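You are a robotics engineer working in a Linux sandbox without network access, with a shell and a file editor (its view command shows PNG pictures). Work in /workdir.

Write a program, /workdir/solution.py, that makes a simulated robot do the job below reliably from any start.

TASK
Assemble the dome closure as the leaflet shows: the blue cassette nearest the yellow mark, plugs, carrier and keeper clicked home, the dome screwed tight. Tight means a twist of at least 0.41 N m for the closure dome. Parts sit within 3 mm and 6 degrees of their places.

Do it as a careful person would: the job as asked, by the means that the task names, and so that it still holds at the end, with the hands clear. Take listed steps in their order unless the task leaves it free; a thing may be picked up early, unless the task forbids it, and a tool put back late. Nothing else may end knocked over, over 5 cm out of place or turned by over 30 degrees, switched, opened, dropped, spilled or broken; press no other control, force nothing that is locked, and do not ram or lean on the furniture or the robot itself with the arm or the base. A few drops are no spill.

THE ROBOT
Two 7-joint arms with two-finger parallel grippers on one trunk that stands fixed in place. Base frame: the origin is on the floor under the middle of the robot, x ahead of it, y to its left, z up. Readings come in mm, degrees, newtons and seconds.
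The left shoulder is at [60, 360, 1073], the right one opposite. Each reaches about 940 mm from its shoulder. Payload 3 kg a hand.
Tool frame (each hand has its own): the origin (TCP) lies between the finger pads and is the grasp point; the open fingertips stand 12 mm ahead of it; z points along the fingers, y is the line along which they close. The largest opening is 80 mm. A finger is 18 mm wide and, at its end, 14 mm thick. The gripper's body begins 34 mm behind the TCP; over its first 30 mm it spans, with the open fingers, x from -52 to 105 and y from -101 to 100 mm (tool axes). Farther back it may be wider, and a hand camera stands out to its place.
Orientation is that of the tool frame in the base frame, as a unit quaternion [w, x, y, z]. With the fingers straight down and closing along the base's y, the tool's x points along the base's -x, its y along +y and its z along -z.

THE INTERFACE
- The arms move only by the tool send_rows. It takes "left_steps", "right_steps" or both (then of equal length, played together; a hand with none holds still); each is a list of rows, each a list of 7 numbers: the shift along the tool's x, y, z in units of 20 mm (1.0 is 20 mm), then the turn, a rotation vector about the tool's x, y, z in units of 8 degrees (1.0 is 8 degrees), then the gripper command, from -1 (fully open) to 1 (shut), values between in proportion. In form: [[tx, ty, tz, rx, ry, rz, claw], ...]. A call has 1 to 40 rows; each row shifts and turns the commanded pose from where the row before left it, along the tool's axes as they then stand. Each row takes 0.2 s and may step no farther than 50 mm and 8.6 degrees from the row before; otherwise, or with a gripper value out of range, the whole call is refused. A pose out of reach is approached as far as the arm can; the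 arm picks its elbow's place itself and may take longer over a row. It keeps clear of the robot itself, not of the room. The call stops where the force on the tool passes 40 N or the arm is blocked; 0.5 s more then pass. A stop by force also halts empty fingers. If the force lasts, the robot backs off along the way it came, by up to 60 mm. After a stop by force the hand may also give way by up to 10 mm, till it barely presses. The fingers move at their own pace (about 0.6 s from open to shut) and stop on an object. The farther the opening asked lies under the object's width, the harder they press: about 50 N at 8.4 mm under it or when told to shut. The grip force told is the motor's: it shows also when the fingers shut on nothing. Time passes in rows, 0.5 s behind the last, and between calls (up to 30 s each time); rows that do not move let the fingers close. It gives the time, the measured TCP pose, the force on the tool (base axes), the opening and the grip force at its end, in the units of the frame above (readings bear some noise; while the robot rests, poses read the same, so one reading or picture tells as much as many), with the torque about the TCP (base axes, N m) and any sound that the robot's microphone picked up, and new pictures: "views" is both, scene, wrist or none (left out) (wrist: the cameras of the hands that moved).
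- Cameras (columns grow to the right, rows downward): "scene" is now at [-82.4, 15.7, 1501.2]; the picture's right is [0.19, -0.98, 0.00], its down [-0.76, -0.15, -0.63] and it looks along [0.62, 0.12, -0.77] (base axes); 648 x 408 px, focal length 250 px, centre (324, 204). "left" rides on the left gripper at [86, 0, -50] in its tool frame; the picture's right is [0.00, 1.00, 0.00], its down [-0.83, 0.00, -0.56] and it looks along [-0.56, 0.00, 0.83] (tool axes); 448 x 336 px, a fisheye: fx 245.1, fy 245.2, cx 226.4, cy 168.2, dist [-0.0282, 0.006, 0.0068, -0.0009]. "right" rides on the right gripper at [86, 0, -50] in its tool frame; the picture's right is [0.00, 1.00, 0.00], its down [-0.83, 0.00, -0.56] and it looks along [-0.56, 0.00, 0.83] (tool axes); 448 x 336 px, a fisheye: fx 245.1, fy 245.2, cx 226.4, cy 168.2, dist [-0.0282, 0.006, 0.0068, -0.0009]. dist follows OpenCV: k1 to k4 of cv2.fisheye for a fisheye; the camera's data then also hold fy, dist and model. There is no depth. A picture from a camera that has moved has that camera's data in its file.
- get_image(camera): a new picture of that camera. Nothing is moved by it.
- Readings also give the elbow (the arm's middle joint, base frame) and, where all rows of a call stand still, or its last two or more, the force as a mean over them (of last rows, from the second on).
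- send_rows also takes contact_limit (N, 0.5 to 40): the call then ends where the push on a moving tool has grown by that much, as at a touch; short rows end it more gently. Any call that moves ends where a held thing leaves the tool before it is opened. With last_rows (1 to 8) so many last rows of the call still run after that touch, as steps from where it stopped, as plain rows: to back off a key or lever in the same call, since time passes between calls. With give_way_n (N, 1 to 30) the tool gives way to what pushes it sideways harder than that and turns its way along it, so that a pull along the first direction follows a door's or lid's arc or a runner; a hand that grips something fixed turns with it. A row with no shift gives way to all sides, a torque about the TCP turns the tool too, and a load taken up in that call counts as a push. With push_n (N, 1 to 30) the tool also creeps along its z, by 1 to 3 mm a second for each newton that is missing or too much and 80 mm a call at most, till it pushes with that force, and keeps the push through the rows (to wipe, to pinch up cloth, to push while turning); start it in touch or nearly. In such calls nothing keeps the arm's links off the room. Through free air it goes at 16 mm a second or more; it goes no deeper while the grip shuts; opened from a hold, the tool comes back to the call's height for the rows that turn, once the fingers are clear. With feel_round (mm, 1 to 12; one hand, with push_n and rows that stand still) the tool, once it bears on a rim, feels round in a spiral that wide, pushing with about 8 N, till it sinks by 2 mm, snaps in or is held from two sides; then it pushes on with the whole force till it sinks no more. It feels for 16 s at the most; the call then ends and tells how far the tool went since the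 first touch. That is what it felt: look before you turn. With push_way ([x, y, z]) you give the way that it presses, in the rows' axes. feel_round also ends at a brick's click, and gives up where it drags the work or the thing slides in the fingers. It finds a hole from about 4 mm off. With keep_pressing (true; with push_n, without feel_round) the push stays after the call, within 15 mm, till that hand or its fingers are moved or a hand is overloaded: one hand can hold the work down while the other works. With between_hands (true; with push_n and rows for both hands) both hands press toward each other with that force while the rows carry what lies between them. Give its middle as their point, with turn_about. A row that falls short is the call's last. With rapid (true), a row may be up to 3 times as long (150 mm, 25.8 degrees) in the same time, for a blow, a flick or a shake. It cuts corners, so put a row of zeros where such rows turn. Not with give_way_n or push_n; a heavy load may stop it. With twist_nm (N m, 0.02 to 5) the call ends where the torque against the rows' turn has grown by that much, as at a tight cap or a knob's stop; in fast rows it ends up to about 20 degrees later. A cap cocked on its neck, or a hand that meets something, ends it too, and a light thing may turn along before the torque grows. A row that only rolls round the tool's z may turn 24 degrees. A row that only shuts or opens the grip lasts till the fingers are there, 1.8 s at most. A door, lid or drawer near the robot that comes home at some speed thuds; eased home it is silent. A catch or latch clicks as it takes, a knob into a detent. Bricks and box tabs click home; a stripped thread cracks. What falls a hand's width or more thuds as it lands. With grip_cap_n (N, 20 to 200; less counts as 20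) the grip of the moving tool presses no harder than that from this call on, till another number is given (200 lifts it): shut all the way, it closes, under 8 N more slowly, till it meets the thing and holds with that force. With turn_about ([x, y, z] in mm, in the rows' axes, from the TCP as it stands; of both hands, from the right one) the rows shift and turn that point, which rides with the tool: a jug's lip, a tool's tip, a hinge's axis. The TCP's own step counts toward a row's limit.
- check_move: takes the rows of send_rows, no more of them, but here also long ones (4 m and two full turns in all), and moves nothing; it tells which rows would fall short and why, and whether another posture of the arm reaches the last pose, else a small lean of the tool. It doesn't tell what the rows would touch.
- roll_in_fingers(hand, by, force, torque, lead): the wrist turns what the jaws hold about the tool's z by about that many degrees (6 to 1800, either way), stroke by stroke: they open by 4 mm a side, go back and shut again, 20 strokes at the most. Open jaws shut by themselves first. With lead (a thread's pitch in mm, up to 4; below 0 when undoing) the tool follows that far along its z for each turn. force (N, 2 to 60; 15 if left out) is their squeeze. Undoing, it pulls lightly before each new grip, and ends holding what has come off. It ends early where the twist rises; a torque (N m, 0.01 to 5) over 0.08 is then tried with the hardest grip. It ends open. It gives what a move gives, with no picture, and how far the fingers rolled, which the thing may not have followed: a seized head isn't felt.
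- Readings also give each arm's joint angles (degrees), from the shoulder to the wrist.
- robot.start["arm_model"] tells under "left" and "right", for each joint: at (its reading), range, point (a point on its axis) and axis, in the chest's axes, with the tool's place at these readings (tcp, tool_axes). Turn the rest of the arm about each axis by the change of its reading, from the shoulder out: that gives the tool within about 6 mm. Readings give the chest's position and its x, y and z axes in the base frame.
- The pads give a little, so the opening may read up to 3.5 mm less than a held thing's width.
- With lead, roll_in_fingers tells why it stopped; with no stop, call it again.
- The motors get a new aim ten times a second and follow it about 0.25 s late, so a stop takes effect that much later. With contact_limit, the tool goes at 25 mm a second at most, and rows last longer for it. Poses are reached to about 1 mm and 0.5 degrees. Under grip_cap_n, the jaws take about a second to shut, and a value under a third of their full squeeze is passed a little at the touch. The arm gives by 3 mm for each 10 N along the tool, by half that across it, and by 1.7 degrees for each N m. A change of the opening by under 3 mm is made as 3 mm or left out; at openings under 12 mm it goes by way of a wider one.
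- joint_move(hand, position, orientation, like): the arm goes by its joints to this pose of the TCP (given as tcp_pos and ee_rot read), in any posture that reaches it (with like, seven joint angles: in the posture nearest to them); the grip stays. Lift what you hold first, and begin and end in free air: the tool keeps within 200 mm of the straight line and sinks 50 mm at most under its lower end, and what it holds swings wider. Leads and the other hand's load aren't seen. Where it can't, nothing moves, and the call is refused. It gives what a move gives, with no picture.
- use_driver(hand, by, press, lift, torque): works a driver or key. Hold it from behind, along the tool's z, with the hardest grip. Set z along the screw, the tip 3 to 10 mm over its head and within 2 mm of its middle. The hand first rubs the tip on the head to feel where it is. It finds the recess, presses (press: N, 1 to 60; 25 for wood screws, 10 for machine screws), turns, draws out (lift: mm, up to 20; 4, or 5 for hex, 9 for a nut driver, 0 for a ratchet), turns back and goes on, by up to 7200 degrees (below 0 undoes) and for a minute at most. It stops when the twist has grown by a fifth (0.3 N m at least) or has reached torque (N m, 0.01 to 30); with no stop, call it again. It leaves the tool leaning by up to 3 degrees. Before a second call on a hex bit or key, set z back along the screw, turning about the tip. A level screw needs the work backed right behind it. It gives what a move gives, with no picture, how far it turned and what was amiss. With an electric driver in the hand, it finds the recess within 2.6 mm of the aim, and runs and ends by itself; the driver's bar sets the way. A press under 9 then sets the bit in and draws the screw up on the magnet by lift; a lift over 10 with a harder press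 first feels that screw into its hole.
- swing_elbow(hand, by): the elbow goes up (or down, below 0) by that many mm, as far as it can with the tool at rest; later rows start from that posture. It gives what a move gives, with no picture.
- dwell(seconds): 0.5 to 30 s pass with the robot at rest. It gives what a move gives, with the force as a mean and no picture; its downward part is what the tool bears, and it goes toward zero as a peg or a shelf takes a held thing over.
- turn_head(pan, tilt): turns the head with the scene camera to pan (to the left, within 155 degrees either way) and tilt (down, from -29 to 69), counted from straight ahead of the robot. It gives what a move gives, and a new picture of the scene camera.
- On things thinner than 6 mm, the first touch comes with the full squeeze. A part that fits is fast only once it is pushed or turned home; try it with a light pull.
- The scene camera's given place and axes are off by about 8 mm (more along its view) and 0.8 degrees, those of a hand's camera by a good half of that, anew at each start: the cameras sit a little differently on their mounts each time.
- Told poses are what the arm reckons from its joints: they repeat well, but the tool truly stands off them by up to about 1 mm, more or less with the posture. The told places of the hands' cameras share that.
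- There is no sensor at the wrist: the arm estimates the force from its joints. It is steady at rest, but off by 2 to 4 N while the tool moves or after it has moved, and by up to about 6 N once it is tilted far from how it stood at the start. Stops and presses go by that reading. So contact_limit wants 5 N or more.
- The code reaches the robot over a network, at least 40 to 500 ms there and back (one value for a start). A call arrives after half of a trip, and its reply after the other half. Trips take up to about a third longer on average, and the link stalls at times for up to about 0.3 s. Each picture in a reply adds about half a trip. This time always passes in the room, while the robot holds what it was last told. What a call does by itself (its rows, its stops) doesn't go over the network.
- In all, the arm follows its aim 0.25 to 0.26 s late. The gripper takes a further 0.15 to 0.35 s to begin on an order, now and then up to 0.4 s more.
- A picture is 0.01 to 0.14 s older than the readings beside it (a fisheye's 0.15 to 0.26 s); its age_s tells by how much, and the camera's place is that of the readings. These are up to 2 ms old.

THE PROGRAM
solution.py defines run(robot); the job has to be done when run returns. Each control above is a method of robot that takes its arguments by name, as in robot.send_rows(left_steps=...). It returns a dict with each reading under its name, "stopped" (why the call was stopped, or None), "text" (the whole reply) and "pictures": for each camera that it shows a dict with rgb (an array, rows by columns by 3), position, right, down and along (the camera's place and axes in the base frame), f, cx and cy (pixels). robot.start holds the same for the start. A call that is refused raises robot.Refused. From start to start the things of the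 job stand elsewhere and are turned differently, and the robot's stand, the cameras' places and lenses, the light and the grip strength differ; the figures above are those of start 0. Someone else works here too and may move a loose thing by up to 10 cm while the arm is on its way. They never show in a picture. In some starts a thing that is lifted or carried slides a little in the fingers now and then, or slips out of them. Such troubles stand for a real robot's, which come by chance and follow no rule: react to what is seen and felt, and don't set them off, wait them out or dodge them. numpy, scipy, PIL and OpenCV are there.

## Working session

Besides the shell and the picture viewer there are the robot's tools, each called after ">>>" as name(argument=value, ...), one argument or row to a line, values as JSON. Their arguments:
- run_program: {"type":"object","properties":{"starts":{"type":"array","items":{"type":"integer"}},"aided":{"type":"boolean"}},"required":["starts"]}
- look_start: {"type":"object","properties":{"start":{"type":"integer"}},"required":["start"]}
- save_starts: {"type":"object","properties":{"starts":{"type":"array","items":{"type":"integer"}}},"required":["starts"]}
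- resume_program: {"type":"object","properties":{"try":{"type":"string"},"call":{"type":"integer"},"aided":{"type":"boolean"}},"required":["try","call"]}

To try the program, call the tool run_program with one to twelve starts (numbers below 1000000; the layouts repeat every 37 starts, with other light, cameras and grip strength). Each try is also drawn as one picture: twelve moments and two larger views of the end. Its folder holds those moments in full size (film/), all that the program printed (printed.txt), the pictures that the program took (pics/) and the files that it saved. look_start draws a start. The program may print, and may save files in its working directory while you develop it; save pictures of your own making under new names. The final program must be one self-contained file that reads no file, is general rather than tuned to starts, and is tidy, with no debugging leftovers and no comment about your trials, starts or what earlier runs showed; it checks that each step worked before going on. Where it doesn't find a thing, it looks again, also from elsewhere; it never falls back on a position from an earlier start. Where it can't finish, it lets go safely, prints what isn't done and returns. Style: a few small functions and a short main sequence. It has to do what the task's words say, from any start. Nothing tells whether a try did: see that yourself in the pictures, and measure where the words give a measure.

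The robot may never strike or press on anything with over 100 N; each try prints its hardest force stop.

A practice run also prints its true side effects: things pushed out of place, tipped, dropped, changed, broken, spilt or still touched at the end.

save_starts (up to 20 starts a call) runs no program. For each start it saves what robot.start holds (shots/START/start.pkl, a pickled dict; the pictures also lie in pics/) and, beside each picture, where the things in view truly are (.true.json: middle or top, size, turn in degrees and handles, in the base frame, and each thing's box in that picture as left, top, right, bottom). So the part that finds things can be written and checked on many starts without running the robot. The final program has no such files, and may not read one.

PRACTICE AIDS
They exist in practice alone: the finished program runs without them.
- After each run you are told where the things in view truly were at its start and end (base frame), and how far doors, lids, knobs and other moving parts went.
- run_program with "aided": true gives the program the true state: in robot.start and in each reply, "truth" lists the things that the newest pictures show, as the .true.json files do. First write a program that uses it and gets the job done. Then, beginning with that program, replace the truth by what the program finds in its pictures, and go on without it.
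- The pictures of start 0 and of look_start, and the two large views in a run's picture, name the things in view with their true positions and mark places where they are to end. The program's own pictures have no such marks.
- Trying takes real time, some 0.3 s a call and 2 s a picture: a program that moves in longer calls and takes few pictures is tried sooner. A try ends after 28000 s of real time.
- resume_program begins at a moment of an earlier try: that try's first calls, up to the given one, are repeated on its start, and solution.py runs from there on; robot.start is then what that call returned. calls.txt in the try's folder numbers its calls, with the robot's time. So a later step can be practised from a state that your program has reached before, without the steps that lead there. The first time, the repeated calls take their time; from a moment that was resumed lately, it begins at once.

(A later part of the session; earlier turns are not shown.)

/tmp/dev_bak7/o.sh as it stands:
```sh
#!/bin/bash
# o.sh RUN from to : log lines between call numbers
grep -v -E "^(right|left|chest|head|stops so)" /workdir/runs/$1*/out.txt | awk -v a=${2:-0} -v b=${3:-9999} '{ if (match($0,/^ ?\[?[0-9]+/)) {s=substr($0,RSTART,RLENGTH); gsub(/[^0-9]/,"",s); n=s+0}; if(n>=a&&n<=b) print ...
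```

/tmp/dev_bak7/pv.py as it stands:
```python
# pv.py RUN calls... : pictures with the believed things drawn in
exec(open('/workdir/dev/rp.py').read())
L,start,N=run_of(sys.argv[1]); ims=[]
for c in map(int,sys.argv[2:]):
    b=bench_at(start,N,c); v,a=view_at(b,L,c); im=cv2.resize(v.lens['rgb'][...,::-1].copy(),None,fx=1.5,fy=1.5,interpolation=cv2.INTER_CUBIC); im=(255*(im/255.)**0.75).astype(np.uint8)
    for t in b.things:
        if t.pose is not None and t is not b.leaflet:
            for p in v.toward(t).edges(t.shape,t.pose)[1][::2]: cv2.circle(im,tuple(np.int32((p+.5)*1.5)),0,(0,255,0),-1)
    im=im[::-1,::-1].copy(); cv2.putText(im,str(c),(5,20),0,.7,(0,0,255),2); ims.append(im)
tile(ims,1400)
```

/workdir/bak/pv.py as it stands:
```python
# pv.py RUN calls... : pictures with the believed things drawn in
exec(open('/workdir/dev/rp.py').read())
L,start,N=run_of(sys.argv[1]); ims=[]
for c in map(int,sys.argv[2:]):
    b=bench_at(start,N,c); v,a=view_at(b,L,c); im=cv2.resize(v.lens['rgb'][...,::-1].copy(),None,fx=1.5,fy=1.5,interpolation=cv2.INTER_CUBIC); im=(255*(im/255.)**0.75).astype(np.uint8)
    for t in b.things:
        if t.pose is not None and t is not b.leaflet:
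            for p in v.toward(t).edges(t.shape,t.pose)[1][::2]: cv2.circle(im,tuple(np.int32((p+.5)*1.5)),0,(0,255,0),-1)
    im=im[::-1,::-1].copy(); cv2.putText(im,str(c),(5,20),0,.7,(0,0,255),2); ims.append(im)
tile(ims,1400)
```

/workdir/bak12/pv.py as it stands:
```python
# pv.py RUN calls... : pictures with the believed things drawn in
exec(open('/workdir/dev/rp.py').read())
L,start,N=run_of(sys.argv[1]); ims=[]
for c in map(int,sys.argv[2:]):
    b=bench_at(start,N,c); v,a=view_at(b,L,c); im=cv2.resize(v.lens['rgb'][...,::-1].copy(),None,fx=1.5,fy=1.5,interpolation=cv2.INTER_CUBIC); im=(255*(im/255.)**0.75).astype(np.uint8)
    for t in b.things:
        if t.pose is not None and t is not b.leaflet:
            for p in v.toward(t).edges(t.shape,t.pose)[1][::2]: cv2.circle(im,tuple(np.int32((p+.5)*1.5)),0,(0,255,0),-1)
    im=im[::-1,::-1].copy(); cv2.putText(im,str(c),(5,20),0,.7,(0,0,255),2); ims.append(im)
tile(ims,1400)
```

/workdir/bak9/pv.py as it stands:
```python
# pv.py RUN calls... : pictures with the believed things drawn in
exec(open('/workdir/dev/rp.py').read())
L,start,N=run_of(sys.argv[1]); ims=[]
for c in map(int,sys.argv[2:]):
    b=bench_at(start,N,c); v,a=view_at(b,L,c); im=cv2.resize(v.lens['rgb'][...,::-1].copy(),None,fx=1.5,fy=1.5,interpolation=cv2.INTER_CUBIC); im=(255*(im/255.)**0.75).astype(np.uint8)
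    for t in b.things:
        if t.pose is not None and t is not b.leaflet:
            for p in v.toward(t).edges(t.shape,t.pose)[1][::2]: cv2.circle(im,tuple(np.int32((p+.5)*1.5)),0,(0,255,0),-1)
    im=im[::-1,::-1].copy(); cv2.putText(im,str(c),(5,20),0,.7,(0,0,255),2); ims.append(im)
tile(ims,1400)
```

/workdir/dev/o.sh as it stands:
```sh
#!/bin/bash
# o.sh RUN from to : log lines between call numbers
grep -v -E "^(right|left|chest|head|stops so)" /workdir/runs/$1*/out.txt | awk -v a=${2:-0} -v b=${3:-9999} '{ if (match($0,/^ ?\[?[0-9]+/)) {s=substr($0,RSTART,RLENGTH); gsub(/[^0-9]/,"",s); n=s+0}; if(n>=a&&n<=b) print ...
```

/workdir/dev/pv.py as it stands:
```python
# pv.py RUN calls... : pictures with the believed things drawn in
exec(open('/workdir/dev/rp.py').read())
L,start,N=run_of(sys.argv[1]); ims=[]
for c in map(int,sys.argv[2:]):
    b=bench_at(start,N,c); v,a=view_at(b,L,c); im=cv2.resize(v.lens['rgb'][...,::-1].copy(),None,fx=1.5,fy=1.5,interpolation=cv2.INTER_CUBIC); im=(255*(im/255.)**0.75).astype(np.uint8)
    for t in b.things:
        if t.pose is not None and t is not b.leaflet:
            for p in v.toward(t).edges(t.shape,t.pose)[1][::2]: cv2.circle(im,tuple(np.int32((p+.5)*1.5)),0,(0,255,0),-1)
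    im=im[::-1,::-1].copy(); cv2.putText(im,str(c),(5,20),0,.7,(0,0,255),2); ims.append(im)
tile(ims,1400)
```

>>> run_program(
  starts=[1012,1013,1014,1015,1016,1017,1018,1019],
  aided=true,
)

```text
start 1012: the program ran to its end; ended at 2591 s after 1252 calls; force stops 0; side effects: none; picture: runs/052_start1012/film.png
truly, at the start (base frame, mm): closure base middle [568.0, 50.0, 766.0], turned -27.0 degrees; blue splice cassette middle [447.0, 183.0, 788.0], turned -38.0 degrees; orange splice cassette middle [473.0, 216.0, 788.0], turned -38.0 degrees; green splice cassette middle [421.0, 150.0, 788.0], turned -38.0 degrees; sealing ring middle [700.0, -81.0, 744.0], turned -30.0 degrees; port plug middle [621.0, 215.0, 748.0], turned 21.0 degrees; port plug middle [591.0, -159.0, 748.0], turned -151.0 degrees; cassette carrier middle [515.0, 359.0, 755.0], turned 147.0 degrees; cassette keeper middle [326.0, 101.0, 747.0], turned 155.0 degrees; closure dome middle [839.0, -1.0, 787.0], turned -134.0 degrees; slotted stand middle [447.0, 183.0, 753.0], turned -38.0 degrees; leaflet middle [766.0, 382.0, 873.0], turned -53.0 degrees
truly, at the end (base frame, mm): closure base middle [531.0, -20.0, 766.0], turned -1.0 degrees; sealing ring middle [531.0, -19.0, 768.0], turned 142.0 degrees; closure dome middle [531.0, -20.0, 844.0], turned -72.0 degrees
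ring: the ring has slipped out of the fingers; trying again
first plug: dropped on purpose; trying again
carrier: the carrier isn't where it was; trying again
carrier: dropped on purpose; trying again
orange cassette: dropped on purpose; trying again
blue cassette: dropped on purpose; trying again
blue cassette: the blue cassette has slipped out of the fingers; trying again
blue cassette: the blue cassette has slipped out of the fingers; trying again
The closure is assembled and its dome is tight.

start 1013: the program ran to its end; ended at 1994 s after 1058 calls; force stops 0; side effects: none; picture: runs/052_start1013/film.png
truly, at the start (base frame, mm): closure base middle [708.0, 138.0, 766.0], turned 164.0 degrees; blue splice cassette middle [569.0, 254.0, 788.0], turned -60.0 degrees; orange splice cassette middle [605.0, 275.0, 788.0], turned -60.0 degrees; green splice cassette middle [532.0, 233.0, 788.0], turned -60.0 degrees; sealing ring middle [709.0, -141.0, 744.0], turned -151.0 degrees; port plug middle [510.0, 140.0, 748.0], turned -19.0 degrees; port plug middle [642.0, -25.0, 748.0], turned 26.0 degrees; cassette carrier middle [561.0, 56.0, 755.0], turned -19.0 degrees; cassette keeper middle [609.0, -92.0, 747.0], turned 37.0 degrees; closure dome middle [876.0, -19.0, 787.0], turned -165.0 degrees; slotted stand middle [569.0, 254.0, 753.0], turned -60.0 degrees
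truly, at the end (base frame, mm): closure base middle [568.0, 19.0, 766.0], turned 180.0 degrees; sealing ring middle [569.0, 20.0, 768.0], turned -78.0 degrees; closure dome middle [568.0, 19.0, 844.0], turned -134.0 degrees
ring: dropped on purpose; trying again
carrier: dropped on purpose; trying again
green cassette: dropped on purpose; trying again
orange cassette: dropped on purpose; trying again
blue cassette: dropped on purpose; trying again
dome: dropped on purpose; trying again
The closure is assembled and its dome is tight.

start 1014: the program ran to its end; ended at 3279 s after 1880 calls; force stops 2, the hardest at 41 N; side effects: none; picture: runs/052_start1014/film.png
truly, at the start (base frame, mm): closure base middle [763.0, 75.0, 766.0], turned 141.0 degrees; blue splice cassette middle [625.0, 196.0, 788.0], turned -57.0 degrees; orange splice cassette middle [660.0, 219.0, 788.0], turned -57.0 degrees; green splice cassette middle [590.0, 173.0, 788.0], turned -57.0 degrees; sealing ring middle [827.0, -245.0, 744.0], turned -40.0 degrees; port plug middle [476.0, -74.0, 748.0], turned -38.0 degrees; port plug middle [563.0, -127.0, 748.0], turned 72.0 degrees; cassette carrier middle [449.0, 114.0, 755.0], turned 129.0 degrees; cassette keeper middle [735.0, -125.0, 747.0], turned 114.0 degrees; closure dome middle [923.0, -81.0, 787.0], turned 73.0 degrees; slotted stand middle [625.0, 196.0, 753.0], turned -57.0 degrees
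truly, at the end (base frame, mm): closure base middle [511.0, -17.0, 766.0], turned -180.0 degrees; sealing ring middle [511.0, -16.0, 768.0], turned 133.0 degrees; closure dome middle [511.0, -17.0, 844.0], turned -54.0 degrees
ring: the ring has slipped out of the fingers; trying again
first plug: dropped on purpose; trying again
carrier: dropped on purpose; trying again
green cassette: dropped on purpose; trying again
orange cassette: dropped on purpose; trying again
orange cassette: the orange cassette isn't held as it should be; trying again
blue cassette: the blue cassette can't be set in as it is held; trying again
blue cassette: dropped on purpose; trying again
blue cassette: the blue cassette can't be set in as it is held; trying again
blue cassette: the blue cassette has slipped out of the fingers; trying again
keeper: dropped on purpose; trying again
keeper: the keeper doesn't go in; trying again
keeper: the keeper has slipped out of the fingers; trying again
The closure is assembled and its dome is tight.

start 1015: the program ran to its end; ended at 2313 s after 1107 calls; force stops 1, the hardest at 41 N; side effects: none; picture: runs/052_start1015/film.png
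truly, at the start (base frame, mm): closure base middle [542.0, 72.0, 766.0], turned -171.0 degrees; blue splice cassette middle [545.0, 219.0, 788.0], turned -71.0 degrees; orange splice cassette middle [585.0, 233.0, 788.0], turned -71.0 degrees; green splice cassette middle [505.0, 205.0, 788.0], turned -71.0 degrees; sealing ring middle [369.0, -199.0, 744.0], turned 35.0 degrees; port plug middle [395.0, 240.0, 748.0], turned 172.0 degrees; port plug middle [464.0, -52.0, 748.0], turned 168.0 degrees; cassette carrier middle [376.0, 172.0, 755.0], turned -65.0 degrees; cassette keeper middle [392.0, -52.0, 747.0], turned 142.0 degrees; closure dome middle [577.0, -169.0, 787.0], turned -4.0 degrees; slotted stand middle [545.0, 219.0, 753.0], turned -71.0 degrees; leaflet middle [800.0, 29.0, 873.0], turned -91.0 degrees
truly, at the end (base frame, mm): closure base middle [543.0, 73.0, 766.0], turned -172.0 degrees; sealing ring middle [542.0, 73.0, 768.0], turned 170.0 degrees; closure dome middle [543.0, 73.0, 844.0], turned 58.0 degrees
ring: dropped on purpose; trying again
first plug: dropped on purpose; trying again
second plug: the second plug isn't where it was; trying again
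second plug: dropped on purpose; trying again
green cassette: dropped on purpose; trying again
orange cassette: dropped on purpose; trying again
dome: dropped on purpose; trying again
The closure is assembled and its dome is tight.

start 1016: the program ran to its end; ended at 2027 s after 1149 calls; force stops 0; side effects: none; picture: runs/052_start1016/film.png
truly, at the start (base frame, mm): closure base middle [648.0, 24.0, 766.0], turned -100.0 degrees; blue splice cassette middle [594.0, 209.0, 788.0], turned -58.0 degrees; orange splice cassette middle [630.0, 231.0, 788.0], turned -58.0 degrees; green splice cassette middle [558.0, 186.0, 788.0], turned -58.0 degrees; sealing ring middle [627.0, -267.0, 744.0], turned 139.0 degrees; port plug middle [786.0, -48.0, 748.0], turned 24.0 degrees; port plug middle [768.0, -104.0, 748.0], turned 116.0 degrees; cassette carrier middle [587.0, -132.0, 755.0], turned 68.0 degrees; cassette keeper middle [523.0, 43.0, 747.0], turned 38.0 degrees; closure dome middle [806.0, -209.0, 787.0], turned 176.0 degrees; slotted stand middle [594.0, 209.0, 753.0], turned -58.0 degrees
truly, at the end (base frame, mm): closure base middle [653.0, 59.0, 766.0], turned -84.0 degrees; sealing ring middle [653.0, 60.0, 768.0], turned 176.0 degrees; closure dome middle [653.0, 59.0, 844.0], turned -25.0 degrees
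first plug: dropped on purpose; trying again
second plug: dropped on purpose; trying again
green cassette: dropped on purpose; trying again
green cassette: the green cassette has slipped out of the fingers; trying again
orange cassette: dropped on purpose; trying again
blue cassette: dropped on purpose; trying again
dome: the dome has slipped out of the fingers; trying again
dome: the dome has slipped out of the fingers; trying again
The closure is assembled and its dome is tight.

start 1017: the program ran to its end; ended at 1888 s after 982 calls; force stops 0; side effects: none; picture: runs/052_start1017/film.png
truly, at the start (base frame, mm): closure base middle [578.0, 95.0, 766.0], turned 162.0 degrees; blue splice cassette middle [589.0, 240.0, 788.0], turned -99.0 degrees; orange splice cassette middle [630.0, 234.0, 788.0], turned -99.0 degrees; green splice cassette middle [547.0, 247.0, 788.0], turned -99.0 degrees; sealing ring middle [545.0, -222.0, 744.0], turned 19.0 degrees; port plug middle [748.0, 170.0, 748.0], turned 31.0 degrees; port plug middle [447.0, 190.0, 748.0], turned -80.0 degrees; cassette carrier middle [733.0, 274.0, 755.0], turned 161.0 degrees; cassette keeper middle [531.0, -33.0, 747.0], turned 70.0 degrees; closure dome middle [744.0, -147.0, 787.0], turned -50.0 degrees; slotted stand middle [589.0, 240.0, 753.0], turned -99.0 degrees; leaflet middle [943.0, 122.0, 873.0], turned -90.0 degrees
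truly, at the end (base frame, mm): closure base middle [576.0, 98.0, 766.0], turned 158.0 degrees; sealing ring middle [576.0, 98.0, 768.0], turned 25.0 degrees; closure dome middle [576.0, 98.0, 844.0], turned -140.0 degrees
ring: dropped on purpose; trying again
first plug: dropped on purpose; trying again
second plug: dropped on purpose; trying again
green cassette: dropped on purpose; trying again
orange cassette: dropped on purpose; trying again
dome: dropped on purpose; trying again
The closure is assembled and its dome is tight.

start 1018: the program ran to its end; ended at 2741 s after 1376 calls; force stops 0; side effects: none; picture: runs/052_start1018/film.png
truly, at the start (base frame, mm): closure base middle [543.0, -271.0, 766.0], turned -74.0 degrees; blue splice cassette middle [586.0, -86.0, 788.0], turned -91.0 degrees; orange splice cassette middle [628.0, -87.0, 788.0], turned -91.0 degrees; green splice cassette middle [544.0, -85.0, 788.0], turned -91.0 degrees; sealing ring middle [417.0, -488.0, 744.0], turned 91.0 degrees; port plug middle [286.0, -288.0, 748.0], turned 51.0 degrees; port plug middle [598.0, -413.0, 748.0], turned 95.0 degrees; cassette carrier middle [360.0, -150.0, 755.0], turned -86.0 degrees; cassette keeper middle [304.0, -366.0, 747.0], turned -101.0 degrees; closure dome middle [582.0, -531.0, 787.0], turned 75.0 degrees; slotted stand middle [586.0, -86.0, 753.0], turned -91.0 degrees
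truly, at the end (base frame, mm): closure base middle [538.0, -276.0, 766.0], turned -81.0 degrees; sealing ring middle [538.0, -275.0, 768.0], turned 8.0 degrees; closure dome middle [538.0, -276.0, 844.0], turned -101.0 degrees
ring: dropped on purpose; trying again
first plug: dropped on purpose; trying again
second plug: dropped on purpose; trying again
second plug: the second plug isn't where it was; trying again
second plug: the second plug has slipped out of the fingers; trying again
second plug: the second plug isn't where it was; trying again
carrier: dropped on purpose; trying again
green cassette: dropped on purpose; trying again
orange cassette: dropped on purpose; trying again
blue cassette: dropped on purpose; trying again
dome: dropped on purpose; trying again
The closure is assembled and its dome is tight.

start 1019: the program ran to its end; ended at 2517 s after 1338 calls; force stops 0; side effects: none; picture: runs/052_start1019/film.png
truly, at the start (base frame, mm): closure base middle [641.0, 44.0, 766.0], turned 32.0 degrees; blue splice cassette middle [662.0, 215.0, 788.0], turned -87.0 degrees; orange splice cassette middle [704.0, 218.0, 788.0], turned -87.0 degrees; green splice cassette middle [621.0, 213.0, 788.0], turned -87.0 degrees; sealing ring middle [521.0, -267.0, 744.0], turned -28.0 degrees; port plug middle [568.0, -90.0, 748.0], turned 71.0 degrees; port plug middle [556.0, 242.0, 748.0], turned 90.0 degrees; cassette carrier middle [443.0, 125.0, 755.0], turned 146.0 degrees; cassette keeper middle [437.0, -78.0, 747.0], turned -26.0 degrees; closure dome middle [689.0, -167.0, 787.0], turned -152.0 degrees; slotted stand middle [662.0, 215.0, 753.0], turned -87.0 degrees; leaflet middle [925.0, -25.0, 873.0],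 turned -95.0 degrees
truly, at the end (base frame, mm): closure base middle [569.0, -1.0, 766.0], turned 0.0 degrees; sealing ring middle [569.0, -1.0, 768.0], turned 166.0 degrees; closure dome middle [569.0, -1.0, 844.0], turned -101.0 degrees
ring: dropped on purpose; trying again
first plug: dropped on purpose; trying again
second plug: dropped on purpose; trying again
carrier: dropped on purpose; trying again
green cassette: dropped on purpose; trying again
orange cassette: dropped on purpose; trying again
blue cassette: dropped on purpose; trying again
dome: dropped on purpose; trying again
The closure is assembled and its dome is tight.
```

```bash
cd /workdir/dev; cat > z12.py <<'E'
import pickle,glob,sys,numpy as np
for d in sorted(sum((glob.glob(f'/workdir/runs/{p}_*') for p in sys.argv[1:]),[])):
    L=pickle.load(open(d+'/log.pkl','rb')); last={}
    for i,(n,k,r) in enumerate(L,1):
        tr=r.get('truth') or []; b=[t for t in tr if t['name']=='closure base']
        if not(r.get('pictures') and b): continue
        b=b[0]; a=np.radians(b['yaw']); R=np.array([[np.cos(a),np.sin(a),0],[-np.sin(a),np.cos(a),0],[0,0,1]])
        for t in tr:
            o=R@np.subtract(t['centre'],b['centre']); nm=t['name'].replace(' splice cassette','').replace('cassette ','').replace('closure ','')
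            if nm=='port plug':
                if np.hypot(*o[:2])>40: continue
                nm='plug'+'-+'[int(o[1]>0)]
            last[nm]=(i,o.round().astype(int).tolist(),t['tilt'])
    heard=[(i,r['heard']) for i,(n,k,r) in enumerate(L,1) if r.get('heard') and r['heard']!='thud']
    print(d[14:],'|',' '.join(f'{n}@{v[0]}{v[1]}t{v[2]}' for n,v in last.items() if n in('plug+','plug-','carrier','green','orange','blue','keeper','dome','sealing ring')).replace(', ',','))
    print('     ',[(i,h[:30]) for i,h in heard])
E
python z12.py 052; python z9.py 052
```

```text
052_start1012 | blue@1234[0,-9,68]t180 orange@1234[0,0,68]t180 green@1234[0,9,68]t0 sealing ring@1234[0,0,2]t0 carrier@1234[0,0,52]t0 keeper@1234[0,0,105]t0 dome@1234[0,0,78]t0 plug+@1113[-1,29,29]t0 plug-@1234[1,-29,29]t0
      [(314, 'snap'), (359, 'snap'), (538, 'snap'), (1047, 'snap')]
052_start1013 | blue@1040[0,-9,68]t0 orange@1040[0,0,68]t0 green@1040[0,9,68]t0 sealing ring@1040[-1,0,2]t0 carrier@1040[0,0,52]t0 keeper@1040[0,0,105]t0 dome@1040[0,0,78]t0 plug+@1040[0,29,29]t0 plug-@1040[0,-29,29]t0
      [(250, 'snap'), (295, 'snap'), (409, 'snap'), (849, 'snap')]
052_start1014 | blue@1862[0,-8,68]t0 orange@1862[0,1,68]t180 green@1862[-1,10,68]t0 sealing ring@1862[0,0,2]t0 carrier@1862[0,0,52]t0 keeper@1862[0,10,105]t0 dome@1862[0,0,78]t0 plug+@1862[0,29,29]t0 plug-@1862[0,-29,29]t0
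      [(280, 'snap'), (316, 'snap'), (453, 'snap')]
052_start1015 | blue@1089[0,-9,68]t0 orange@1089[1,0,68]t0 green@1089[0,9,68]t0 sealing ring@1089[1,0,2]t0 carrier@1089[0,0,52]t0 keeper@1089[0,0,105]t0 dome@1089[0,0,78]t0 plug+@1089[0,29,29]t0 plug-@965[0,-29,29]t0
      [(331, 'snap'), (534, 'snap'), (570, 'snap'), (913, 'snap')]
052_start1016 | blue@1131[0,-9,68]t0 orange@1131[0,0,68]t0 green@1131[0,9,68]t0 sealing ring@1131[0,1,2]t0 carrier@1131[0,0,52]t0 keeper@1131[0,0,105]t0 dome@1131[0,0,78]t0 plug+@1096[0,29,29]t0 plug-@1046[0,-29,30]t0
      [(256, 'snap'), (418, 'snap'), (419, 'pop'), (462, 'snap'), (889, 'snap')]
052_start1017 | blue@964[0,-9,68]t0 orange@964[0,0,68]t0 green@964[0,10,68]t0 sealing ring@964[0,1,2]t0 carrier@964[0,0,52]t0 keeper@964[0,0,105]t0 dome@964[0,0,78]t0 plug+@905[0,29,29]t0 plug-@892[0,-29,29]t0
      [(294, 'snap'), (436, 'snap'), (472, 'snap'), (797, 'snap')]
052_start1018 | blue@1355[1,-9,68]t180 orange@1355[0,0,68]t0 green@1355[0,9,68]t0 sealing ring@1355[-1,0,2]t0 carrier@1355[0,0,52]t0 keeper@1355[0,0,105]t0 dome@1355[0,0,78]t0 plug+@1275[0,28,29]t0 plug-@1355[1,-28,29]t0
      [(268, 'snap'), (689, 'snap'), (830, 'snap'), (1205, 'snap')]
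052_start1019 | blue@1320[0,-9,68]t0 orange@1320[0,0,68]t0 green@1320[0,9,68]t0 sealing ring@1320[0,0,2]t0 carrier@1320[0,0,52]t0 keeper@1320[0,0,105]t0 dome@1320[0,0,78]t0 plug+@1279[0,29,29]t0 plug-@1320[0,-29,29]t0
      [(305, 'snap'), (432, 'snap'), (543, 'snap'), (1145, 'snap')]
052_start1012 l total 1086 z 853.0->844.0 rolled 1080 hand 5.0 holder 0.5 w 47.2->47.2 g 37.7 steps 12
052_start1013 r total 1085 z 853.0->844.0 rolled 1101 hand 2.7 holder 0.7 w 46.8->46.8 g 45.3 steps 8
052_start1014 r total 1084 z 853.0->844.0 rolled 1068 hand 1.6 holder 0.6 w 47.2->47.2 g 39.6 steps 6
052_start1015 l total 1085 z 853.0->844.0 rolled 1074 hand 1.0 holder 0.7 w 47.0->47.0 g 39.8 steps 4
052_start1016 l total 1088 z 853.0->844.0 rolled 1074 hand 1.2 holder 0.6 w 46.8->46.8 g 33.0 steps 5
052_start1017 l total 1085 z 853.0->844.0 rolled 1083 hand 1.9 holder 0.8 w 47.1->47.1 g 48.2 steps 7
052_start1018 r total 1085 z 853.0->844.0 rolled 1080 hand 1.4 holder 0.6 w 47.4->47.3 g 35.4 steps 5
052_start1019 l total 1085 z 853.0->844.0 rolled 1083 hand 2.0 holder 0.8 w 47.1->47.1 g 34.7 steps 7
```

```bash
cd /workdir/dev; grep -n "keeper" ../runs/052_start1014/out.txt | head -3; awk '/keeper/{f=1} f' ../runs/052_start1014/out.txt | awk '{n=$1; gsub(/[\[\]]/,"",n)} n+0>1300 || n+0==0' | cut -c1-170 | grep -v "cassette" | head -150
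```

```text
7: 62 keeper found q0.73 n661 [ 734.4 -125.7  740.    -0.     0.   110.2] E[-1. -1. -0.]
288: 1356 keeper found q0.57 n186 [ 0.4 -0.2 -0.  -0.   0.   2.5] E[-0. -1. -0.]
289: 1356 PLAN keeper right [2] 0.9 direct
ring: the ring has slipped out of the fingers; trying again
first plug: dropped on purpose; trying again
carrier: dropped on purpose; trying again
 1333 base tracked q0.65 n810 [ 0.4 -0.2  0.  -0.  -0.  -0.5] E[-0. -0. -0.]
 1335 base tracked q0.61 n783 [ 0.   0.1  0.  -0.   0.   0. ] E[-0. -0. -0.]
[1337] in (0, 0) [766.7  80.  868.2] F[ 1.  1. -2.] w48.4 the force on the tool changed 
 1337    off [-0.2 -0.3 -0.7  0.1  0.5 -0.1]
 1340    colour 0.82
 1356 keeper found q0.57 n186 [ 0.4 -0.2 -0.  -0.   0.   2.5] E[-0. -1. -0.]
 1356 PLAN keeper right [2] 0.9 direct
 1362 keeper tracked q0.81 n112 [-0.1  1.  -0.7 -0.   0.   0.6] E[-0.  0. -1.]
 1365 keeper tracked q0.68 n144 [ 0.1  0.2 -0.5 -0.  -0.   0.4] E[-0.  0. -1.]
 1368 keeper held q0.60 n113 [-0.1 -0.2  0.   0.1 -0.4 -0.2] E[-1.  1. -2.]
 1368 keeper   loose q0.72 n114 [-0.5 -0.1  0.8  0.1 -1.2 -0.1] E[-1.  1. -3.]
 1372 CHAOS keeper [749.3   7.  895.8   0.7  -0.3 127.3]
keeper: dropped on purpose; trying again
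[1372] TROUBLE [ 298.8  659.7 1130.8] F[ 1.  1. -4.] w59.4 
[1372] TROUBLE [749.3   7.  914. ] F[-2. -1. -2.] w38.6 heard: thud
 1392 base found q0.56 n929 [ 0.   0.  -0.1  0.1 -0.  -0.2] E[-0.  0. -0.]
 1430 keeper found q0.54 n558 [  10.7 -129.2 -155.8   -0.3    0.5  -58.1] E[-1.  1. -0.]
 1430 keeper fallen c0.35 16/49 q0.53 n840 [ 760.  -122.4  753.9 -100.4  149.4    0. ] E[-1.  1.  0.]
 1430 PLAN keeper right [8] 5.7 [516.8  -0.  757.   74.4 -74.4 -65.8]
 1438 keeper tracked q0.53 n253 [ 1.4 -0.  -0.   0.   0.   0. ] E[0. 1. 0.]
 1441 keeper tracked q0.79 n206 [-1.3  0.5  0.2 -0.  -0.   0.3] E[-1.  1.  0.]
 1444 keeper held q0.70 n172 [ 0.   0.  -0.1  0.1 -0.2 -0. ] E[-1.  0.  0.]
 1444 keeper   loose q0.70 n173 [ 0.2  0.  -0.2  0.1 -0.2 -0. ] E[-1.  0.  0.]
 1479 keeper found q0.64 n746 [ 1.4  0.4 -2.7 -7.   1.2 -0.1] E[-1.  0. -1.]
 1479 keeper fallen c0.13 32/49 q0.69 n652 [504.8   0.9 755.4  69.4  69.2  69.1] E[-0.  1. -1.]
 1479 PLAN keeper right [6] 2.6 direct
 1488 keeper tracked q0.58 n161 [-0.3 -0.3  0.2  0.   0.3  0. ] E[-1.  1. -0.]
 1491 keeper tracked q0.61 n253 [-0.   0.3  0.3  0.  -0.1  0. ] E[-1.  1. -0.]
 1494 keeper held q0.51 n232 [ 0.1 -0.   0.   0.2  0.2 -0.1] E[-1.  1. -0.]
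 1494 keeper   loose q0.53 n232 [-0.  -0.  -0.2  0.   1.1 -0.1] E[-1.  1.  0.]
 1501 keeper held q0.65 n233 [-0.   0.  -0.   0.1  0.3 -0.1] E[-1.  1. -1.]
 1501 keeper   loose q0.64 n233 [-0.   0.   0.   0.1  0.5 -0.1] E[-1.  1. -1.]
 1501 base tracked q0.64 n545 [-1.2  0.3 -0.1  0.   0.   0.3] E[-1.  0. -0.]
 1503 keeper held q0.80 n233 [-0.1  0.  -0.1  0.1  0.3 -0.1] E[-1.  1. -0.]
 1503 keeper   loose q0.80 n233 [-0.5  0.   0.1  0.1  0.4 -0.1] E[-1.  1. -0.]
 1503 base tracked q0.60 n643 [ 0.4  0.5 -0.2  0.  -0.  -0.2] E[-1.  1. -1.]
[1505] in (0, 0) [755.7  68.  881.2] F[-2.  2.  1.] w56.0 the force on the tool changed 
 1505    off [ 0.  -0.3  9.9  0.2 -0.1 -0.2]
[1506] push12 [756.1  67.9 881. ] F[-4.  3. 10.] w56.0 
 1509 keeper held q0.76 n160 [-0.1  0.  -0.1  0.   0.3 -0. ] E[-1.  0. -1.]
 1509 keeper   loose q0.79 n230 [-0.8 -0.  -0.2  0.  -1.4 -0. ] E[-1.  1.  0.]
[1511] in (1.5, 0) [756.6  69.6 881.5] F[-1.  3.  2.] w56.0 the force on the tool changed 
 1511    off [ 0.3 -2.1 10.2  0.4  0.1 -0.1]
[1512] push12 [757.   69.  881.2] F[-2.  3. 10.] w56.0 
 1515 keeper held q0.78 n232 [-0.2  0.  -0.2  0.  -0.2 -0. ] E[-1.  1. -0.]
 1515 keeper   loose q0.76 n233 [-0.5  0.  -0.   0.  -0.2 -0. ] E[-1.  1. -0.]
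[1517] in (-1.5, 0) [754.7  66.8 881.2] F[-1.  1.  0.] w56.0 the force on the tool changed 
 1517    off [ 0.1  1.3  9.9  0.  -0.1  0.2]
[1518] push12 [755.2  66.8 881.2] F[-4.  2. 10.] w56.0 
 1521 keeper held q0.78 n147 [-0.1  0.  -0.1  0.1  0.4 -0. ] E[-2. -0. -1.]
 1521 keeper   loose q0.88 n194 [-0.9  0.  -0.6  0.1 -3.3 -0. ] E[-1.  0.  0.]
[1523] in (0, 1.3) [755.2  69.  881.1] F[-2.  2.  1.] w56.0 the force on the tool changed 
 1523    off [ 1.  -0.7  9.8  0.1  0.  -0.4]
[1524] push12 [754.7  69.7 881.2] F[-3.  2. 10.] w56.0 
 1527 keeper held q0.81 n231 [-0.3  0.  -0.3  0.  -0.8 -0. ] E[-1.  0. -0.]
 1527 keeper   loose q0.81 n229 [-0.6  0.  -0.2  0.  -1.2 -0. ] E[-1.  1. -0.]
[1529] in (0, -1.3) [757.2  66.8 881.2] F[-3.  1.  1.] w56.0 the force on the tool changed 
 1529    off [-1.9 -0.3  9.9 -0.3  0.  -0.1]
[1530] push12 [756.9  66.9 881.1] F[-3.  2. 10.] w56.0 
 1533 keeper held q0.74 n231 [-0.3  0.  -0.3  0.1 -0.5 -0. ] E[-1. -0. -0.]
 1533 keeper   loose q0.76 n230 [-0.6  0.  -0.2  0.  -0.9  0. ] E[-0.  0.  0.]
[1535] in (3, 0) [757.1  70.8 881. ] F[-2.  3.  0.] w56.0 the force on the tool changed 
 1535    off [ 0.6 -3.4  9.7 -0.1  0.1 -0.1]
[1536] push12 [757.3  70.7 880.9] F[-4.  4. 11.] w56.0 
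 1539 keeper held q0.56 n153 [-0.1  0.  -0.1 -0.   0.1  0. ] E[-1. -0. -0.]
 1539 keeper   loose q0.74 n229 [-0.7  0.  -0.5 -0.  -2.5  0. ] E[-1.  0.  0.]
[1541] in (-3, 0) [754.6  65.1 881.2] F[-1.  1.  2.] w56.0 the force on the tool changed 
 1541    off [-0.9  2.7  9.9  0.2  0.1 -0.2]
[1542] push12 [754.3  65.9 881.1] F[-3.  0. 11.] w56.0 
 1545 keeper held q0.81 n232 [-0.2  0.  -0.2  0.   0.2  0. ] E[-1.  1. -0.]
 1545 keeper   loose q0.73 n233 [ 0.1  0.   0.3  0.   2.8 -0. ] E[-1.  1. -1.]
keeper: the keeper doesn't go in; trying again
[1545] TROUBLE [ 300.1  660.  1130. ] F[ 2. -1. -3.] w79.9 
[1545] TROUBLE [755.3  65.8 885.3] F[-2.  2. -1.] w56.0 
keeper: the keeper has slipped out of the fingers; trying again
[1555] TROUBLE [ 300.1  660.  1130. ] F[ 2. -1. -3.] w79.9 
[1555] TROUBLE [510.1  -0.2 768.2] F[-3.  1.  1.] w38.1 the held thing left the tool; 
 1574 base found q0.54 n1032 [ 0.5 -0.6  0.6  0.2  0.1  0.1] E[-0.  0. -0.]
 1602 keeper found q0.53 n558 [ 11.6  -0.1 -27.3 -90.3   2.2   2.9] E[ 0. -1. -0.]
 1602 keeper fallen c0.14 29/49 q0.65 n840 [529.    0.1 753.7 127.3 127.3  -0. ] E[ 0. -1. -0.]
 1602 PLAN keeper left [8] 6.4 [516.8  -0.  757.   74.4 -74.4 -65.8]
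 1609 keeper tracked q0.55 n253 [ 0.1  0.5  0.5 -0.   0.  -0.6] E[ 0. -0.  0.]
 1612 keeper tracked q0.71 n210 [-0.5 -0.1  0.4  0.  -0.   0.3] E[-0. -0.  1.]
 1615 keeper held q0.31 n177 [-0.1 -0.1 -0.3  0.2 -0.3 -0.1] E[ 0. -1.  1.]
 1615 keeper   loose q0.62 n179 [-2.4  0.2  0.4 -0.   0.8  0.1] E[-0. -1. -1.]
 1654 keeper found q0.67 n627 [ -10.6    0.7   -1.8 -173.     0.1   -1.2] E[ 0. -0. -1.]
 1654 keeper fallen c0.07 46/49 q0.73 n721 [519.9   0.6 756.1 -69.5 -69.   69. ] E[ 0. -0.  0.]
 1654 PLAN keeper left [6] 4.3 direct
 1661 keeper tracked q0.89 n161 [-0.1  0.   0.2  0.  -0.   0. ] E[ 0. -0.  0.]
 1664 keeper tracked q0.61 n253 [-0.2 -0.  -0.1  0.   0.   0. ] E[-0. -0.  0.]
 1667 keeper held q0.58 n231 [-0.2  0.  -0.4  0.1  0.3 -0. ] E[-0. -0.  1.]
 1667 keeper   loose q0.71 n221 [-4.9  0.   2.7  0.1  0.9 -0.1] E[-2. -0. -4.]
 1675 keeper held q0.61 n232 [-0.1  0.  -0.1 -0.1 -0.4  0. ] E[-0. -0. -0.]
 1675 keeper   loose q0.60 n231 [ 0.   0.  -0.2 -0.1 -0.5  0. ] E[-0. -0. -0.]
 1675 base tracked q0.64 n481 [ 0.1 -0.7  0.3  0.  -0.  -0.1] E[-0. -0.  0.]
 1677 keeper held q0.61 n232 [-0.1  0.  -0.1 -0.1 -0.2  0.1] E[-0.  0.  1.]
 1677 keeper   loose q0.87 n221 [ -5.7  -0.   -0.9  -0.  -13.5   0. ] E[2. 3. 5.]
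 1677 base tracked q0.62 n594 [ 0.2  0.4  0.1  0.  -0.   0. ] E[-0. -0.  0.]
[1679] in (0, 0) [754.4  64.7 885.4] F[-1.  1. -1.] w56.0 the force on the tool changed 
 1679    off [-0.   1.  17.3 -0.3  0.1  0.1]
[1680] push12 [754.4  64.1 885. ] F[-3.  4. 11.] w56.0 
 1682 keeper held q0.84 n222 [ 0.1 -0.   0.1  0.2  0.2 -0.2] E[3. 3. 4.]
 1682 keeper   loose q0.84 n221 [ 0.5 -0.  -0.1  0.2  0.2 -0.2] E[3. 3. 4.]
[1684] in (1.5, 0) [754.3  64.6 884.1] F[-1.  1. -1.] w56.0 the force on the tool changed 
 1684    off [-0.   0.8 16.  -0.3  0.  -0. ]
[1685] push12 [754.7  64.5 883.7] F[-3.  2. 11.] w56.0 
 1687 keeper held q0.66 n220 [ 0.4  0.   0.6 -0.1  0.5  0.1] E[2. 3. 3.]
 1687 keeper   loose q0.71 n123 [ 5.8 -0.   1.8 -0.   0.4  0. ] E[-0.  0. -1.]
[1689] in (-1.5, 0) [752.9  63.5 883.1] F[-1.  2. -1.] w56.0 the force on the tool changed 
 1689    off [-0.4 -0.9 15.   0.2 -0.1  0.1]
[1690] push12 [753.3  62.8 883. ] F[-2.  2. 11.] w56.0 
 1692 keeper held q0.72 n219 [ 0.5  0.   0.7  0.   0.6 -0. ] E[3. 3. 2.]
 1692 keeper   loose q0.80 n225 [ 2.4 -0.  -0.4 -0.   0.6 -0. ] E[1. 1. 2.]
[1694] in (0, 1.3) [752.6  64.8 883.1] F[0. 0. 1.] w56.0 the force on the tool changed 
 1694    off [-1.5 -0.  15.  -0.2  0.1 -0. ]
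[1695] push12 [752.8  65.  882.6] F[ 0.  1. 10.] w56.0 
 1697 keeper held q0.66 n219 [ 0.6  0.   0.9  0.   0.7 -0. ] E[2. 3. 3.]
 1697 keeper   loose q0.82 n226 [ 3.2  0.2 -0.7  0.   0.7 -0. ] E[0. 0. 3.]
[1699] in (0, -1.3) [754.9  64.7 882.7] F[-0.  2.  0.] w56.0 the force on the tool changed 
 1699    off [ 0.4  1.3 14.6 -0.2  0.3  0.1]
[1700] push12 [754.3  63.8 882.1] F[-1.  3. 10.] w56.0 
 1702 keeper held q0.68 n219 [ 0.7 -0.   1.1 -0.1  1.   0. ] E[2. 3. 2.]
 1702 keeper   loose q0.89 n215 [-0.9  0.   2.3 -0.1  0.9  0. ] E[4. 5. 2.]
[1705] in (3, 0) [753.9  64.8 881.9] F[-1.  0.  0.] w56.0 the force on the tool changed 
 1705    off [-0.5  2.8 12.3 -0.2  0.1  0.5]
[1706] push12 [754.   64.2 881.4] F[-2.  2. 11.] w56.0 
 1709 keeper held q0.92 n215 [ 0.  -0.   0.1  0.   0.  -0. ] E[3. 4. 2.]
 1709 keeper   loose q0.90 n216 [-0.2 -0.   0.2  0.   0.  -0. ] E[3. 4. 2.]
[1711] in (-3, 0) [750.6  59.5 871.6] F[-0.  2. -1.] w56.0 the force on the tool changed 
 1711    off [ 0.3 -3.4  2.  -0.   0.  -0.2]
[1712] push12 [750.7  59.1 871.1] F[-3.  4. 11.] w56.0 
[1713] push22 [751.4  59.  870.7] F[-4.  5. 20.] w56.0 
[1714] push30 [751.6  58.8 869.5] F[-7.  6. 28.] w56.0 
[1715] shove [751.8  58.5 869.8] F[-4.  3.  3.] w56.0 the force on the tool passed i
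 1727 keeper seated q0.40 n162 [ 1.7  0.  -1.4 -0.1 -0.3  0.5] E[ 7.  8. -1.]
 1727    colour 0.46
 1731 base tracked q0.60 n759 [ 0.2 -0.5 -0.1 -0.  -0.  -0.1] E[ 0. -1.  0.]
[1735] push22 [758.1  67.6 889.8] F[-4.  4. 17.] w17.1 
[1736] push30 [758.8  67.5 889.7] F[-8.  6. 29.] w17.1 
[1737] shove [760.1  67.2 890.2] F[-0.  1.  2.] w16.7 the force on the tool passed i
 1745 dome found q0.86 n220 [ 5.  -0.9 -0.  -1.9  0.  -0. ] E[ 0. -2.  0.]
 1745 PLAN dome right [3] 0.8 direct
 1762 dome tracked q0.78 n95 [-0.8  2.  -0.7  0.1 -0.   0. ] E[-1.  1. -1.]
 1765 dome tracked q0.74 n71 [ 0.2 -0.1  0.2 -0.1 -0.  -0. ] E[-1.  0. -0.]
 1768 dome held q0.74 n71 [-0.2  0.1  0.1 -0.1 -0.2  0.2] E[-0.  0. -1.]
 1768 dome   loose q0.75 n71 [-0.5  0.   0.3 -0.1  0.   0.2] E[-1.  1. -1.]
 1775 dome held q0.67 n71 [-0.1  0.1  0.1 -0.1 -0.3  0.2] E[-1.  0. -1.]
```

```bash
cd /workdir/dev; ./o.sh 052_start1016 380 470 | cut -c1-170; python - <<'E'
import pickle,numpy as np
L=pickle.load(open('/workdir/runs/052_start1016/log.pkl','rb'))
for i in range(410,428):
    n,k,r=L[i-1]; s='left' if 'left_steps' in k or k.get('hand')=='left' else 'right'; print(i,n,s,r['t'],r[s+'_tcp_pos'],r[s+'_width'],r[s+'_grip_force'],r[s+'_contact_force'],r[s+'_torque'],str(r['stopped'])[:60],r.get('heard'),{a:b for a,b in k.items() if 'steps' not in a})
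E
```

```text
 382 second plug found q0.71 n145 [0.5 0.1 -0.5 0.1 0. 0. ] E[-0. 0. -0.]
 382 PLAN second plug left [0] 1.6 direct
 398 second plug tracked q0.75 n143 [0.1 0.1 -0. 0. 0. 0. ] E[-0. 0. -0.]
 401 second plug tracked q0.66 n149 [-0.2 -0.2 -0. -0.4 0. -0. ] E[-1. -0. -0.]
 404 second plug held q0.80 n99 [-0. 0.1 -0.1 -0. 0.1 0. ] E[-0. -0. -0.]
 404 second plug loose q0.77 n99 [-0.1 0.1 -0.4 -0.1 1.1 0. ] E[-0. -0. 0.]
 412 second plug held q0.77 n99 [-0. 0.1 0. -0. -0.3 -0. ] E[-0. -1. 0.]
 412 second plug loose q0.81 n101 [-0.6 0. 0.7 0. -0.8 -0. ] E[-1. -2. 0.]
 412 base tracked q0.64 n568 [0.8 0.3 0.4 0. 0. 0. ] E[0. 1. 0.]
 414 second plug held q0.73 n99 [-0. 0.1 -0. -0. -0.3 -0. ] E[0. -1. 0.]
 414 second plug loose q0.81 n100 [-0.6 0.1 0.7 -0. -0.8 -0. ] E[-0. -2. 0.]
 414 base tracked q0.76 n576 [0.3 -0.5 0.1 0. 0. -0.1] E[1. 0. 1.]
[416] in (0, 0) [626.5 64.7 807.7] F[2. 1. 2.] w14.8 touch 
 416 off [-0.2 0.6 1.1 0.1 -0. 0.1]
[417] push12 [626.7 64.5 807.4] F[-1. 2. 11.] w14.8 
[418] push22 [626.5 64.7 806.8] F[-5. 3. 21.] w14.8 heard: snap
 426 carrier found q0.66 n315 [-1. -0.2 -0. 0. 3. 0. ] E[-0. 0. -0.]
 426 PLAN carrier right [0] 0.9 direct
 443 carrier tracked q0.66 n304 [0.3 -0.8 -0.4 0. -0.1 -0. ] E[0. -1. -0.]
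 446 carrier tracked q0.51 n298 [0.1 0.1 0.2 -0. -0. -0. ] E[0. -1. -0.]
 449 carrier held q0.58 n298 [0.1 0.1 0.1 -0.2 -0.1 0.2] E[0. -1. -0.]
 449 carrier loose q0.58 n298 [0.2 0.1 0. -0.2 -0.4 0.2] E[0. -1. -0.]
 456 carrier held q0.65 n298 [0.2 0.1 0.1 -0.3 -0.2 0.2] E[-0. -0. 0.]
 456 carrier loose q0.66 n298 [0.3 0.1 0.1 -0.3 -0.4 0.2] E[-0. -0. 0.]
 456 base tracked q0.49 n682 [-0.8 -0. -0.6 -0. -0. -0. ] E[-0. 0. -0.]
 458 carrier held q0.63 n288 [0.2 0.1 0.1 -0.2 -0.2 0.1] E[0. 0. -0.]
 458 carrier loose q0.63 n288 [0.3 0.1 0.1 -0.2 -0.5 0.2] E[0. 0. -0.]
 458 base tracked q0.43 n613 [0. -0.1 -0.3 -0. -0. -0. ] E[-0. 0. -0.]
[460] in (0, 0) [650.2 59.4 846.4] F[-0. 2. 1.] w58.1 touch 
 460 off [-0.3 -0.1 6.3 0.3 -0.1 -0. ]
[461] push12 [650.2 59.4 845.9] F[-2. -0. 10.] w58.1 
[462] push22 [650.2 59.5 841.2] F[-3. -2. 17.] w58.1 heard: snap
410 send_rows left 736.5 [626.0, 64.8, 841.3] 14.8 32.9 [-0.1, 0.9, 3.3] [0.05, -0.39, 0.68] None None {'contact_limit': 12}
411 send_rows left 737.2 [625.9, 64.9, 841.4] 14.8 33.4 [0.0, 0.9, 3.2] [0.06, -0.37, 0.66] None None {'contact_limit': 8}
412 send_rows left 738.0 [625.9, 64.9, 841.4] 14.8 33.1 [-0.2, 0.8, 3.3] [0.05, -0.39, 0.67] None None {'views': 'wrist'}
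413 send_rows left 740.7 [627.4, 65.1, 816.9] 14.8 32.7 [0.6, 2.3, 0.4] [-0.24, -0.23, 0.53] None None {'contact_limit': 8}
414 send_rows left 741.5 [627.4, 65.1, 817.0] 14.8 33.1 [0.7, 2.3, 0.4] [-0.24, -0.23, 0.53] None None {'views': 'wrist'}
415 send_rows left 742.8 [627.2, 65.0, 817.1] 14.8 33.0 [1.6, 2.2, 1.1] [-0.21, -0.12, 0.42] None None {}
416 send_rows left 744.4 [626.5, 64.7, 807.7] 14.8 33.2 [2.1, 1.2, 1.7] [-0.08, -0.12, 0.44] stopped in row 5 (left hand): the force on the tool changed  None {'contact_limit': 6}
417 send_rows left 746.4 [626.7, 64.5, 807.4] 14.8 33.9 [-1.5, 1.0, 12.5] [-0.15, -0.02, 0.4] None None {'push_n': 12, 'push_way': [0.7061806269668287, 0.0013651003988371935, 0.7080304079611536]}
418 send_rows left 748.3 [626.5, 64.7, 806.8] 14.8 33.2 [-5.8, 2.4, 22.1] [-0.11, -0.12, 0.43] None snap {'push_n': 22, 'push_way': [0.709375053053431, 0.0012023779920886657, 0.704830184081674]}
419 send_rows left 750.5 [626.8, 64.8, 807.5] 25.7 0.1 [2.0, 0.2, 0.2] [-0.09, -0.11, 0.44] None pop {}
420 send_rows left 751.9 [641.0, 97.5, 833.6] 25.7 0.1 [0.6, 0.3, 0.5] [-0.16, -0.18, 0.47] None None {}
421 send_rows left 754.2 [640.8, 97.5, 848.5] 25.7 0.2 [-0.5, 1.3, 1.4] [-0.23, -0.2, 0.62] None None {}
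422 joint_move left 755.9 [611.5, -27.0, 886.3] 25.7 0.1 [2.0, 1.7, 0.8] [-0.16, -0.05, 0.43] None None {'hand': 'left', 'position': [611.5331473486965, -27.558914142445303, 886.8], 'orientation': [0.031424953374133105, 0.8095127924758466, 0.5493258251113753, -0.2047990453813133], 'like': [22.996364770700495, 40.73548255853687, 7.72319566645366, 88.8242950714235, 20.503124649007216, 60.00097312523615, -94.26513997417143]}
423 joint_move left 757.4 [582.0, -152.0, 940.0] 25.7 0.1 [0.4, 0.2, 1.6] [0.05, -0.14, 0.09] None None {'hand': 'left', 'position': [582.066294697393, -152.6178282848906, 940.0], 'orientation': [3.727588677399492e-17, 0.7933533402912352, 0.6087614290087207, -4.8578881439026095e-17], 'like': [41.19272954140099, 40.47096511707374, 4.446391332907322, 78.44859014284704, -3.2937507019855676, 61.201946250472304, -58.83027994834287]}
424 send_rows left 758.2 [581.9, -152.3, 940.0] 25.7 0.1 [0.3, 0.6, 1.4] [0.05, -0.06, 0.18] None None {'contact_limit': 12}
425 send_rows left 759.6 [581.9, -153.3, 940.0] 79.6 0.1 [0.2, 0.0, 1.1] [0.04, -0.04, 0.22] None None {}
426 send_rows left 760.4 [581.9, -153.3, 940.1] 79.6 0.0 [0.2, -0.1, 1.0] [0.03, -0.05, 0.22] None None {'views': 'wrist'}
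427 send_rows left 764.7 [581.9, -153.3, 940.1] 79.6 0.1 [0.3, 0.0, 1.1] [0.02, -0.03, 0.22] None None {}
```

```bash
cd /workdir/dev; export OMP_NUM_THREADS=1; python - <<'E'
import pickle,glob,collections
C=collections.Counter()
for f in sorted(glob.glob('/workdir/runs/0[3-5]*/log.pkl')):
    try: L=pickle.load(open(f,'rb'))
    except Exception: continue
    for i,(n,k,r) in enumerate(L,1):
        h=r.get('heard')
        if h: C[h]+=1
        if h and h not in('snap','thud'): print(f[14:-8],i,n,h,{a:b for a,b in k.items() if a in('push_n','contact_limit')}, 'prev',L[i-2][2].get('heard'))
print(C)
L=pickle.load(open('/workdir/runs/052_start1014/log.pkl','rb'))
for i,(n,k,r) in enumerate(L,1):
    if i>1360 and i<1745 and r.get('pictures'):
        print([(i,t['tilt'],t['yaw']) for t in r['truth'] if 'keeper' in t['name']],end='')
E
python pv.py 052_start1014 1479 1494 1503 1667 1677 1727
```

```text
036_start55 248 send_rows pop {} prev snap
037_start68 173 send_rows pop {} prev snap
038_start79 179 send_rows pop {} prev snap
038_start79 224 send_rows pop {} prev snap
040_start120 277 send_rows thud, thud {} prev None
040_start121 255 send_rows thud, thud {} prev None
041_start133 215 send_rows pop {} prev snap
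043_start136 335 send_rows pop {} prev snap
043_start137 836 joint_move thud, thud {} prev None
043_start139 270 send_rows pop {} prev snap
046_start130 355 joint_move pop, thud, thud, thud, thud {} prev None
052_start1016 419 send_rows pop {} prev snap
Counter({'snap': 349, 'thud': 32, 'pop': 8, 'thud, thud': 3, 'pop, thud, thud, thud, thud': 1})
[(1362, 0, 114.0)][(1365, 0, 114.0)][(1368, 0, 114.0)][(1392, 180, -113.0)][(1397, 180, -113.0)][(1404, 180, -113.0)][(1421, 180, -113.0)][(1430, 180, -113.0)][(1438, 180, -113.0)][(1441, 180, -113.0)][(1444, 180, -113.0)][(1459, 90, -90.0)][(1465, 90, -90.0)][(1472, 90, -90.0)][(1479, 90, -90.0)][(1488, 90, -90.0)][(1491, 90, -90.0)][(1494, 90, -90.0)][(1501, 180, -39.0)][(1503, 180, -38.0)][(1509, 180, -39.0)][(1515, 180, -39.0)][(1521, 180, -38.0)][(1527, 180, -39.0)][(1533, 180, -39.0)][(1539, 180, -39.0)][(1545, 180, -39.0)][(1574, 180, 90.0)][(1580, 180, 90.0)][(1586, 180, 90.0)][(1595, 180, 90.0)][(1602, 180, 90.0)][(1609, 180, 90.0)][(1612, 180, 90.0)][(1615, 180, 90.0)][(1631, 90, 90.0)][(1638, 90, 90.0)][(1648, 90, 90.0)][(1654, 90, 90.0)][(1661, 90, 90.0)][(1664, 90, 90.0)][(1667, 90, 90.0)][(1675, 0, -38.0)][(1677, 0, -38.0)][(1682, 13, -38.0)][(1687, 11, -38.0)][(1692, 8, -38.0)][(1697, 7, -38.0)][(1702, 6, -38.0)][(1709, 5, -38.0)][(1727, 0, -38.0)][(1731, 0, -38.0)]
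```

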